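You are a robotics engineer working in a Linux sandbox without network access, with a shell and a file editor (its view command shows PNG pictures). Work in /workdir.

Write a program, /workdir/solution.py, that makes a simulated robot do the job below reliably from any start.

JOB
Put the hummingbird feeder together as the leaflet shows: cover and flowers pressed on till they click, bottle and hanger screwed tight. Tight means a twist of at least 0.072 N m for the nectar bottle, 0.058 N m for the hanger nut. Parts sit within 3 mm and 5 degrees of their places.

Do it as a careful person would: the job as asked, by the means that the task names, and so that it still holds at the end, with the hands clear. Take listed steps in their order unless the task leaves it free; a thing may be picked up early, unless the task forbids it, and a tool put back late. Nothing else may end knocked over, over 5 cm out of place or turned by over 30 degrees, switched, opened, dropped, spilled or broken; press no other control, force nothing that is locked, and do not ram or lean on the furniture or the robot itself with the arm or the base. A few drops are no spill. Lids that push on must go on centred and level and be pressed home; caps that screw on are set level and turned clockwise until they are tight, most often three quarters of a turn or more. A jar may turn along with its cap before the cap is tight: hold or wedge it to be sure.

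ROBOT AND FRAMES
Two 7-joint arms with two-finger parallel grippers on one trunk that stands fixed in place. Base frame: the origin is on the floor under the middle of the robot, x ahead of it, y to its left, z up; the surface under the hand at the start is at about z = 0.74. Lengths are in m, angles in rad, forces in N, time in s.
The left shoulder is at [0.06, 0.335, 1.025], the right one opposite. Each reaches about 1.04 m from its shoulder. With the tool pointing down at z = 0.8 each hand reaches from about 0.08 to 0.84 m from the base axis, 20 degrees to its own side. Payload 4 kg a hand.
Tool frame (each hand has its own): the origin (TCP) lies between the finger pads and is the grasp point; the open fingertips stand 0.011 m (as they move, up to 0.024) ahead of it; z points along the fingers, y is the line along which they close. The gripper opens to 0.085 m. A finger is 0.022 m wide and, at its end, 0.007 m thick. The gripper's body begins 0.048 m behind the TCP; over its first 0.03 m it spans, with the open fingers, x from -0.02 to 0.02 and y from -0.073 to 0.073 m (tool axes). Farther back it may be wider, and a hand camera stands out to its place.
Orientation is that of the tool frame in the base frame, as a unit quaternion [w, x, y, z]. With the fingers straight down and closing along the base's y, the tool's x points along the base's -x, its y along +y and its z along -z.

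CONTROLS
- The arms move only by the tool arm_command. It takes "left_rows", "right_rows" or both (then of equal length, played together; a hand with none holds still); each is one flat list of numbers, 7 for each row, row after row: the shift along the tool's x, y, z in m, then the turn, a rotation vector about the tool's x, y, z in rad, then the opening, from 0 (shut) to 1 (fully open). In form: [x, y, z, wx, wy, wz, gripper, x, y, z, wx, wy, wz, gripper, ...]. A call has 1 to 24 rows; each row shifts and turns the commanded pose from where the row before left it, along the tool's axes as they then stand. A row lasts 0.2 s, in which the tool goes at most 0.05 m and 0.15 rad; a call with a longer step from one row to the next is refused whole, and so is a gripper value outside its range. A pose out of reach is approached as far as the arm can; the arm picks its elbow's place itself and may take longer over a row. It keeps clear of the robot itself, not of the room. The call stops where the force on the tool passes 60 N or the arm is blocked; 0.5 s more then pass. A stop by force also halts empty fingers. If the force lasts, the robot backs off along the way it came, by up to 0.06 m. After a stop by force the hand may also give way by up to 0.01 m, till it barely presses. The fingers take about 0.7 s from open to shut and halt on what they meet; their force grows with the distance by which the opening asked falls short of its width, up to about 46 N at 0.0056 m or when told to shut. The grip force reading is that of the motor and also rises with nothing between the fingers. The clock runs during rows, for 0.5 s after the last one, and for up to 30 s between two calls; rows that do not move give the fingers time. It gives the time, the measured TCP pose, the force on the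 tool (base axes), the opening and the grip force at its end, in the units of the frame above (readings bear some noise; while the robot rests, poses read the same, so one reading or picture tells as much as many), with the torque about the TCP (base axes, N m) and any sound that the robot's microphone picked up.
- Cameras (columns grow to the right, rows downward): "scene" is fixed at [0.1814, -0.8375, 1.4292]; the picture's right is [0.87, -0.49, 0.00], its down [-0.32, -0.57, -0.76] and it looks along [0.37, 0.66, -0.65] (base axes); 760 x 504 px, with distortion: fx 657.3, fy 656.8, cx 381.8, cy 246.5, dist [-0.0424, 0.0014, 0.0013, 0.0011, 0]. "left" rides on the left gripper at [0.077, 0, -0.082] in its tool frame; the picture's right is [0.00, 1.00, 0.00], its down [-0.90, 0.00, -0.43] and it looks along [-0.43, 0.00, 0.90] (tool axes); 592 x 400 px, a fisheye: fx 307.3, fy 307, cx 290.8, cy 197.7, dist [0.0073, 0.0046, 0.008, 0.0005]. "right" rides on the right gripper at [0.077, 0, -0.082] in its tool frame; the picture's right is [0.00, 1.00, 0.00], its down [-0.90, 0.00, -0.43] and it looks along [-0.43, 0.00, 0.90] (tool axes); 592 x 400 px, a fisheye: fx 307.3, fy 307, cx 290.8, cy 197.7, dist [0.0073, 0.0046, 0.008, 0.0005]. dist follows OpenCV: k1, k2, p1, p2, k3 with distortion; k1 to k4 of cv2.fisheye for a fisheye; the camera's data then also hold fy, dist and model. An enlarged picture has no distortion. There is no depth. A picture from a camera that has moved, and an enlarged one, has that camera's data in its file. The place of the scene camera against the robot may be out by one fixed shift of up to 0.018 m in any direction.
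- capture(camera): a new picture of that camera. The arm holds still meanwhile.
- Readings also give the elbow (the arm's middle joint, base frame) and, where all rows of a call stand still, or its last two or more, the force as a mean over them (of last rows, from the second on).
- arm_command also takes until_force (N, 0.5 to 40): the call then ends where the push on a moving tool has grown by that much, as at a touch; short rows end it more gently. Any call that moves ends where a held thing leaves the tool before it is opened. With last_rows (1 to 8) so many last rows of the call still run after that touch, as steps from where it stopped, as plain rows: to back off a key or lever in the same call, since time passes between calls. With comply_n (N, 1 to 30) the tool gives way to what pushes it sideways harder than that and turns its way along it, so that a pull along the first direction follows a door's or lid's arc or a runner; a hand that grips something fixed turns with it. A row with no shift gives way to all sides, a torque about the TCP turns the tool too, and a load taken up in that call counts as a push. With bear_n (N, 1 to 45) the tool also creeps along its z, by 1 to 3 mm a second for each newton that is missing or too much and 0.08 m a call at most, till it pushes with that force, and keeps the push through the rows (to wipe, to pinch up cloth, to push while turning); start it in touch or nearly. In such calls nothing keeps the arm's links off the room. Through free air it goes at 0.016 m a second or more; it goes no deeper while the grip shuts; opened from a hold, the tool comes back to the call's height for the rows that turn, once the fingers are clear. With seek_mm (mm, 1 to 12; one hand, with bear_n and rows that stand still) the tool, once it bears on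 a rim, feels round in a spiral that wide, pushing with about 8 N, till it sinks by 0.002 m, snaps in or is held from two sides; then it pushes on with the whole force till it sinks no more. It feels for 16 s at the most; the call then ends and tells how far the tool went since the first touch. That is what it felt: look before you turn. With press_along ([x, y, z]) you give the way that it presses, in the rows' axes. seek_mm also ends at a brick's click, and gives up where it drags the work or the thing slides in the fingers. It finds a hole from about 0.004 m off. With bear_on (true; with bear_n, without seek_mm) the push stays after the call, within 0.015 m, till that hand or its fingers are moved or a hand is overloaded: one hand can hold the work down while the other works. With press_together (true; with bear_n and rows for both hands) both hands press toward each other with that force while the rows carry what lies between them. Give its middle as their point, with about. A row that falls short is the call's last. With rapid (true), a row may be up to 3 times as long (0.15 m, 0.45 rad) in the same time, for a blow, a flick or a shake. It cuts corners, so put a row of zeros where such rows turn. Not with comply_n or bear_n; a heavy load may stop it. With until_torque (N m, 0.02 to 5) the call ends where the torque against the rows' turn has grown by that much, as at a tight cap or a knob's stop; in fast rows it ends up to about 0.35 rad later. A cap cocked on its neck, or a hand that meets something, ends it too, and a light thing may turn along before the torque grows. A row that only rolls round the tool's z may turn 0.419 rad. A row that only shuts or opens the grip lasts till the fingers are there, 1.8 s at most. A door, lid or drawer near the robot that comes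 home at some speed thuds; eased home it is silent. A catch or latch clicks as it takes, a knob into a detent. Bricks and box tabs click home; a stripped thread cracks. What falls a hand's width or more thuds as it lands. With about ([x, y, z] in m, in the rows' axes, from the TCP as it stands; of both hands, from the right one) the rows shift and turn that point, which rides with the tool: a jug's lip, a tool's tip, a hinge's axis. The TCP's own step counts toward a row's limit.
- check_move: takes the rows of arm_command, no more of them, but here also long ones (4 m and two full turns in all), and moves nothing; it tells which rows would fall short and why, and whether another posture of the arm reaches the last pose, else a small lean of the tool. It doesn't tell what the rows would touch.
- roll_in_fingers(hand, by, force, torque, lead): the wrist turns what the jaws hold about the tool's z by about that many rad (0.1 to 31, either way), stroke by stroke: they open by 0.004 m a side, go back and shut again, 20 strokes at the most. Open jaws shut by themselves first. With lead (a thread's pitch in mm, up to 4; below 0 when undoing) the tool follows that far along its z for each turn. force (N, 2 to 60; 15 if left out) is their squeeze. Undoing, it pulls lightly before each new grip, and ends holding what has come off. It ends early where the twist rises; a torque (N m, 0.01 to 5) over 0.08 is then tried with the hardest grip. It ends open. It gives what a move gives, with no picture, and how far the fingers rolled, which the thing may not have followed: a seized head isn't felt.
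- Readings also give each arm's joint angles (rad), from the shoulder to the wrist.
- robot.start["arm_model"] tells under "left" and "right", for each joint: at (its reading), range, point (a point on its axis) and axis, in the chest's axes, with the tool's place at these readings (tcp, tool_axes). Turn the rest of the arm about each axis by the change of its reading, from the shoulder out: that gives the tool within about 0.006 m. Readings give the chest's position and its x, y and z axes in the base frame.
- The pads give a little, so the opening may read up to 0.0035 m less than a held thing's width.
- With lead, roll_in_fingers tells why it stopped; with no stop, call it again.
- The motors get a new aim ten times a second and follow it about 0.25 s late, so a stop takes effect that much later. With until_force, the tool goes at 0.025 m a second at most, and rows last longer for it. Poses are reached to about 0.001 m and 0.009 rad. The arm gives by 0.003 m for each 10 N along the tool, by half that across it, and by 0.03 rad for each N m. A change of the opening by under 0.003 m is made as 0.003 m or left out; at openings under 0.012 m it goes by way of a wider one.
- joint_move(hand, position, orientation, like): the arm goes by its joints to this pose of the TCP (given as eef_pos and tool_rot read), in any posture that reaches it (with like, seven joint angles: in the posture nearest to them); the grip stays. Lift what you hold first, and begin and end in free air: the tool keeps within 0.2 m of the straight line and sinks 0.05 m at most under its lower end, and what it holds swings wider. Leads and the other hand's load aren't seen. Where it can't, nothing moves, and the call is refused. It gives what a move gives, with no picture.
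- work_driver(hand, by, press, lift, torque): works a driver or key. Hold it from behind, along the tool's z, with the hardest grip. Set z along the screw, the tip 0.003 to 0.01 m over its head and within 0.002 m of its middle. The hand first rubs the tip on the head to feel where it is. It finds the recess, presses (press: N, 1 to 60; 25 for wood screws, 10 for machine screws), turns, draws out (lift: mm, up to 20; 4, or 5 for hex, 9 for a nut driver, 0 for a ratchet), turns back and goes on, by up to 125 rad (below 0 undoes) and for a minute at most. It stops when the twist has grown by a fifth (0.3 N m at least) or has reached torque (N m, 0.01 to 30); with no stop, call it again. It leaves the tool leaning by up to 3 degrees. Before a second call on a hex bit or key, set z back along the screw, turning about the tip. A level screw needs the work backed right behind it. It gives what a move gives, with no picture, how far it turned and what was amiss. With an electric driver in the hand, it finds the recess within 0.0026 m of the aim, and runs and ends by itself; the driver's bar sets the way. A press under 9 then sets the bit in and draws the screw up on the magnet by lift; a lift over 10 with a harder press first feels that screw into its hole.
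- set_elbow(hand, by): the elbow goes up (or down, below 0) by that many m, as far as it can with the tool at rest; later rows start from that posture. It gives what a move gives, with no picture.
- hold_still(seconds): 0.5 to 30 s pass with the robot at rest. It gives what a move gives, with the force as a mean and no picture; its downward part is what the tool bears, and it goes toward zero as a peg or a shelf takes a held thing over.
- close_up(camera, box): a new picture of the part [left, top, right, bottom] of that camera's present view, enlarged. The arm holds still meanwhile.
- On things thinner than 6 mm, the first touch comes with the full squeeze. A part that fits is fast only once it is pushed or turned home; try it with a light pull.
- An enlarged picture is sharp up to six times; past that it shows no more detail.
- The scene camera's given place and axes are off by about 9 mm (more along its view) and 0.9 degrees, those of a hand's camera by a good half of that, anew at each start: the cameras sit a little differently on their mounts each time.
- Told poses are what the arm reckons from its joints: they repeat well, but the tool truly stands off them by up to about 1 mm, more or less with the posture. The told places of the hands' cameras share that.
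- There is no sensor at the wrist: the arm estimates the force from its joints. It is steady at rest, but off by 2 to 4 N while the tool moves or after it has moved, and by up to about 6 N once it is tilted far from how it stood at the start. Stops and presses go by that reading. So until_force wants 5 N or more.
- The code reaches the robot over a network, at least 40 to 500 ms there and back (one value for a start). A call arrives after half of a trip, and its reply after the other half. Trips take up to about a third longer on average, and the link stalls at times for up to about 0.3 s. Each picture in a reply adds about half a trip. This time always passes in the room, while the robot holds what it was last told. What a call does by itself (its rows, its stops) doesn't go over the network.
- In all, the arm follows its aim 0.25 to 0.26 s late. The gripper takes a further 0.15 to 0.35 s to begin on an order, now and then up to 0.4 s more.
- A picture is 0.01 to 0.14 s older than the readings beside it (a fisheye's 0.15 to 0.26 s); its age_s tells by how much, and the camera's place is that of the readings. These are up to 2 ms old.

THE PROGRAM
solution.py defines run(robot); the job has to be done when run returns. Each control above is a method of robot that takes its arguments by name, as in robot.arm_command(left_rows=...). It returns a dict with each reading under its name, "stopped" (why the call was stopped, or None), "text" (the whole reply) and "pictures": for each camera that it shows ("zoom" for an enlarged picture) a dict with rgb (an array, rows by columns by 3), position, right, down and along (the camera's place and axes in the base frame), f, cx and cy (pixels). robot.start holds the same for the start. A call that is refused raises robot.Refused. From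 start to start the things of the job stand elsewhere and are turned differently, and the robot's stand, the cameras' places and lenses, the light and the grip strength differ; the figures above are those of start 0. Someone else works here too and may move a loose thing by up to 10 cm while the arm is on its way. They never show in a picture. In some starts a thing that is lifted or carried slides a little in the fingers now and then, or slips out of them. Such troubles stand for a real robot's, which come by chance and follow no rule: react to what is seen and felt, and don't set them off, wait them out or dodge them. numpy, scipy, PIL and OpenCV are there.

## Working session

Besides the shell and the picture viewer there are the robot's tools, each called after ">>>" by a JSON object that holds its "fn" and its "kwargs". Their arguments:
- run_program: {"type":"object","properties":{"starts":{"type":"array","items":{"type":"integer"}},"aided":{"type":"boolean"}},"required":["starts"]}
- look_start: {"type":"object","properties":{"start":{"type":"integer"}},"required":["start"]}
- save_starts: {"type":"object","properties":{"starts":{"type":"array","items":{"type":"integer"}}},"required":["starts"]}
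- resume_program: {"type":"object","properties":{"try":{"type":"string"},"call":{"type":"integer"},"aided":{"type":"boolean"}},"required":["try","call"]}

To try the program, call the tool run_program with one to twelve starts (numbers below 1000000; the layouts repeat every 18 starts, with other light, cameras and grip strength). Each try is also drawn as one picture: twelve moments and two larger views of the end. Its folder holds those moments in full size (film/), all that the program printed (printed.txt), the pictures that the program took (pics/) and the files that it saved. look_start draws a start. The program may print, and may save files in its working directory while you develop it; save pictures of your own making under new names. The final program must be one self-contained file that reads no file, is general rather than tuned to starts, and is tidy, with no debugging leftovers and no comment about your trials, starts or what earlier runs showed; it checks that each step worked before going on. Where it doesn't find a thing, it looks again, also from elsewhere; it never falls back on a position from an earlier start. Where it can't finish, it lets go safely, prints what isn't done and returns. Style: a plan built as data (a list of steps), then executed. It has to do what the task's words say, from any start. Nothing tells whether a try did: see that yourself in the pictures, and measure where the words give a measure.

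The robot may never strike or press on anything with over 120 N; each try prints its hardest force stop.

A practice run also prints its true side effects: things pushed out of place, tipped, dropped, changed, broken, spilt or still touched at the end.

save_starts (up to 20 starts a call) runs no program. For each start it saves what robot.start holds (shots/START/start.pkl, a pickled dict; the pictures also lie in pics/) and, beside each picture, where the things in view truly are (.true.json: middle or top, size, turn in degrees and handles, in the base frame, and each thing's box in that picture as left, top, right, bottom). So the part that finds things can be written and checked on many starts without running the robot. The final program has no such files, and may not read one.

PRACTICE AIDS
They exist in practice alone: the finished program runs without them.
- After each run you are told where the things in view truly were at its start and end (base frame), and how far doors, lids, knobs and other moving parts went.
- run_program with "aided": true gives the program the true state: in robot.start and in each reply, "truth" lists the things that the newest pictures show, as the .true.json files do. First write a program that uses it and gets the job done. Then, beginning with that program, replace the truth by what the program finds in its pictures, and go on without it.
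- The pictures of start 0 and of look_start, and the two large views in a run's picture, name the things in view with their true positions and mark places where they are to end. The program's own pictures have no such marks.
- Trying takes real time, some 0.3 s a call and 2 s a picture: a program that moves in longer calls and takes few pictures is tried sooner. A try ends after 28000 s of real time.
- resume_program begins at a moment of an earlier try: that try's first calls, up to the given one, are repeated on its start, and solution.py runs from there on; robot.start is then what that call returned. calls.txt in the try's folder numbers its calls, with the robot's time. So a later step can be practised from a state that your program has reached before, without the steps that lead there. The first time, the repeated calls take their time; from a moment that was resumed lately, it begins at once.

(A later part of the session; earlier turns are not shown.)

View /tmp/m.png

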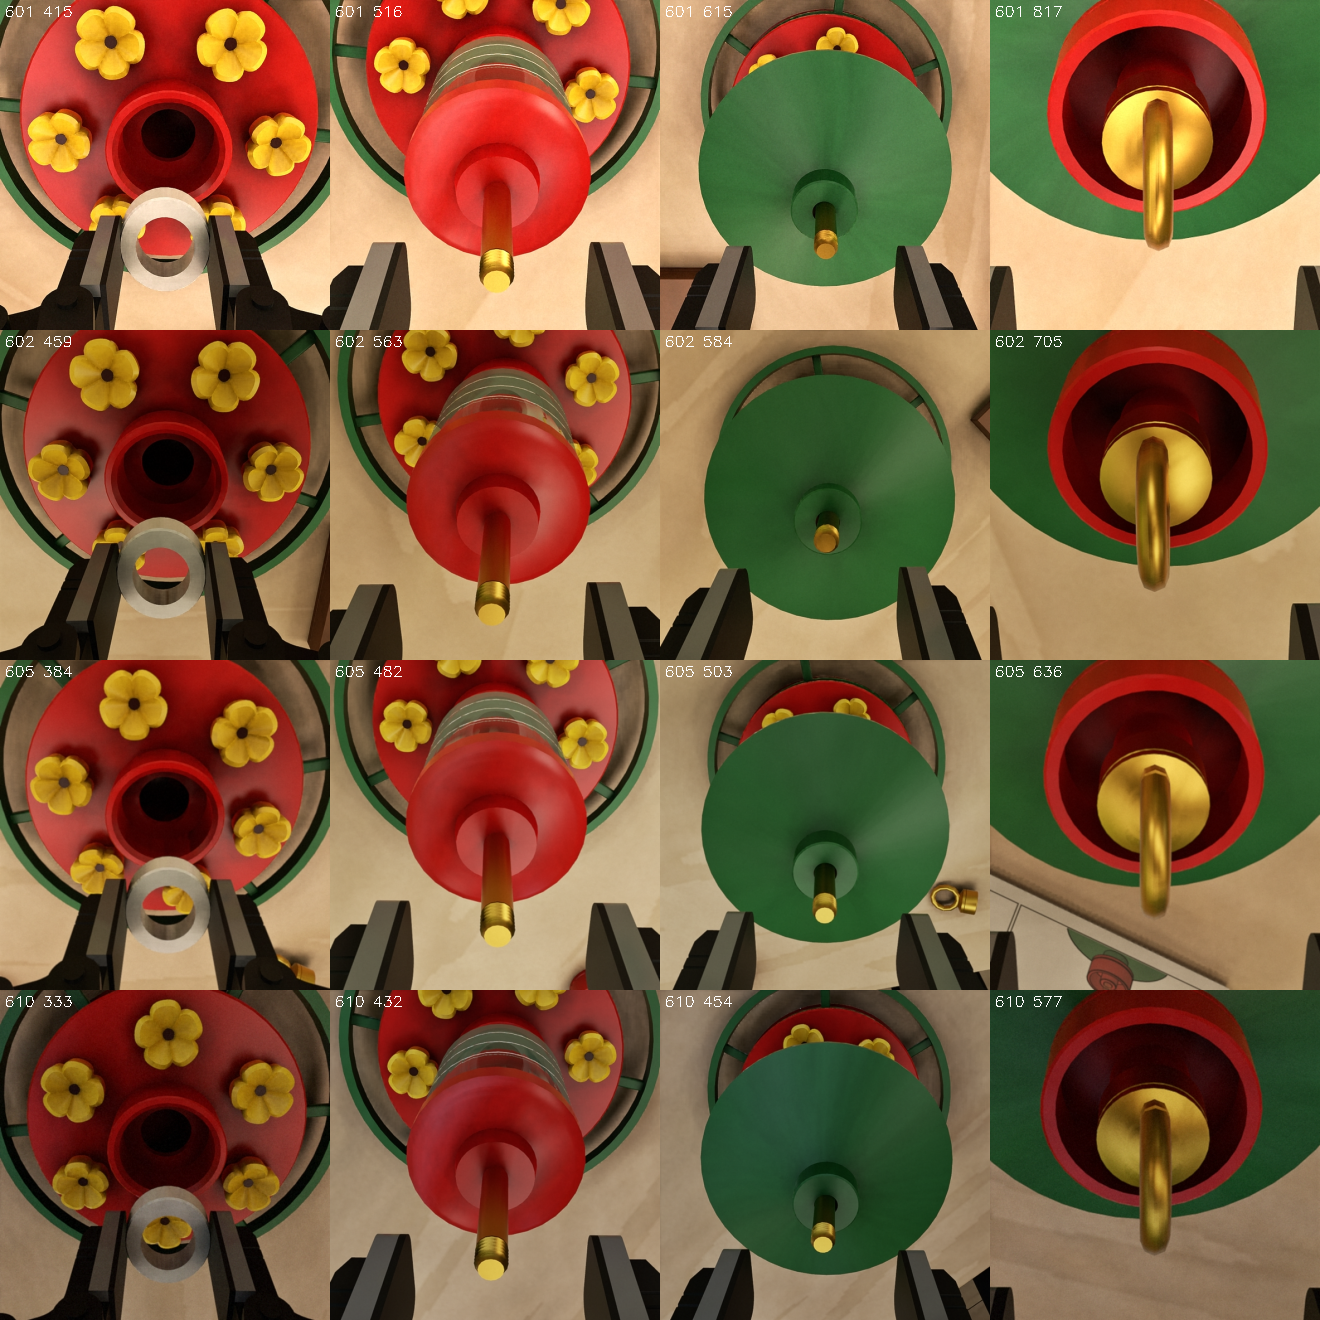

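View /workdir/runs/058_start601/film.png

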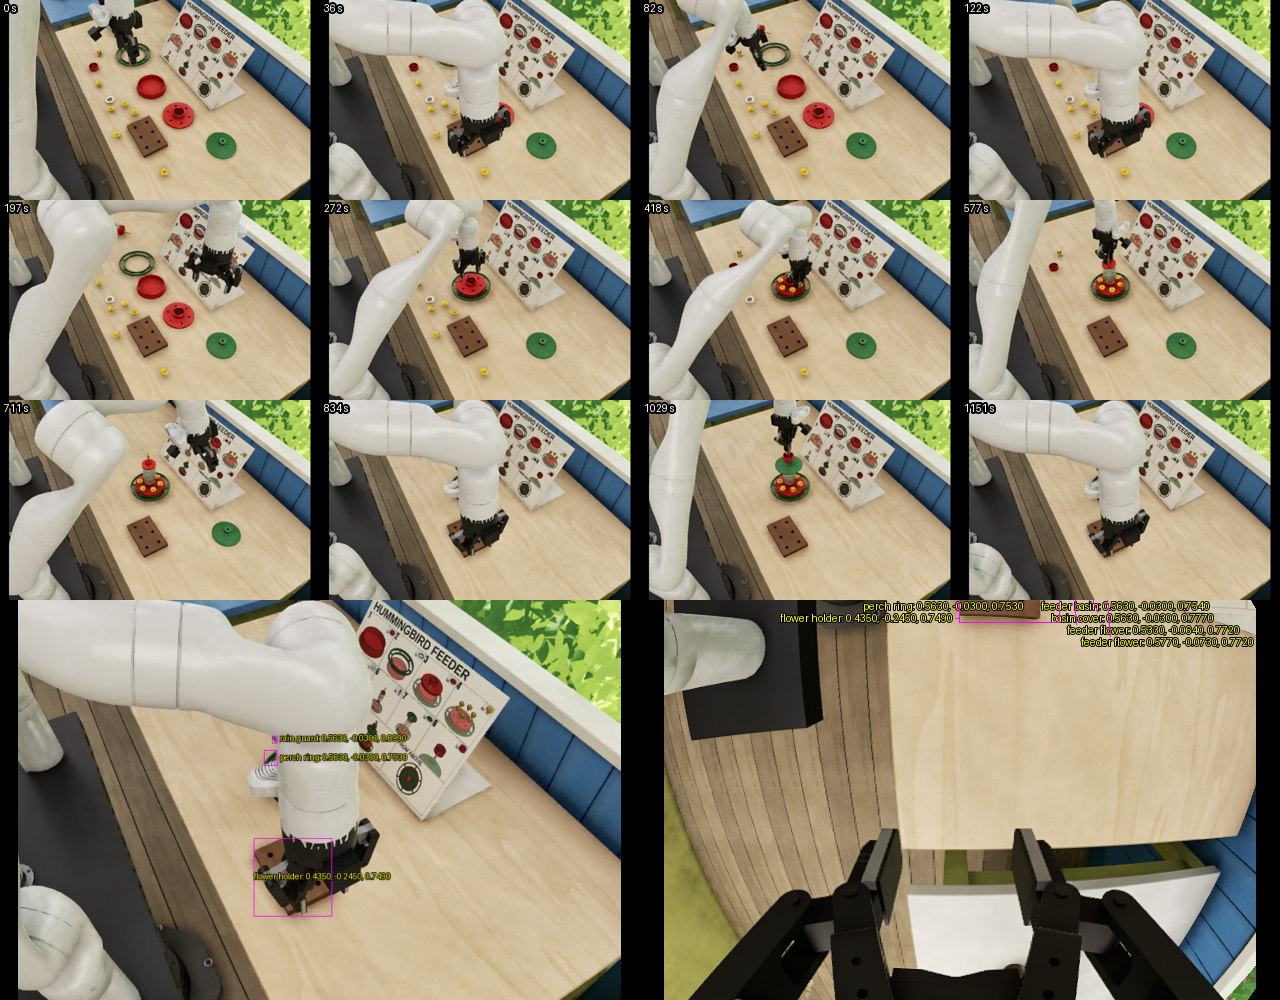

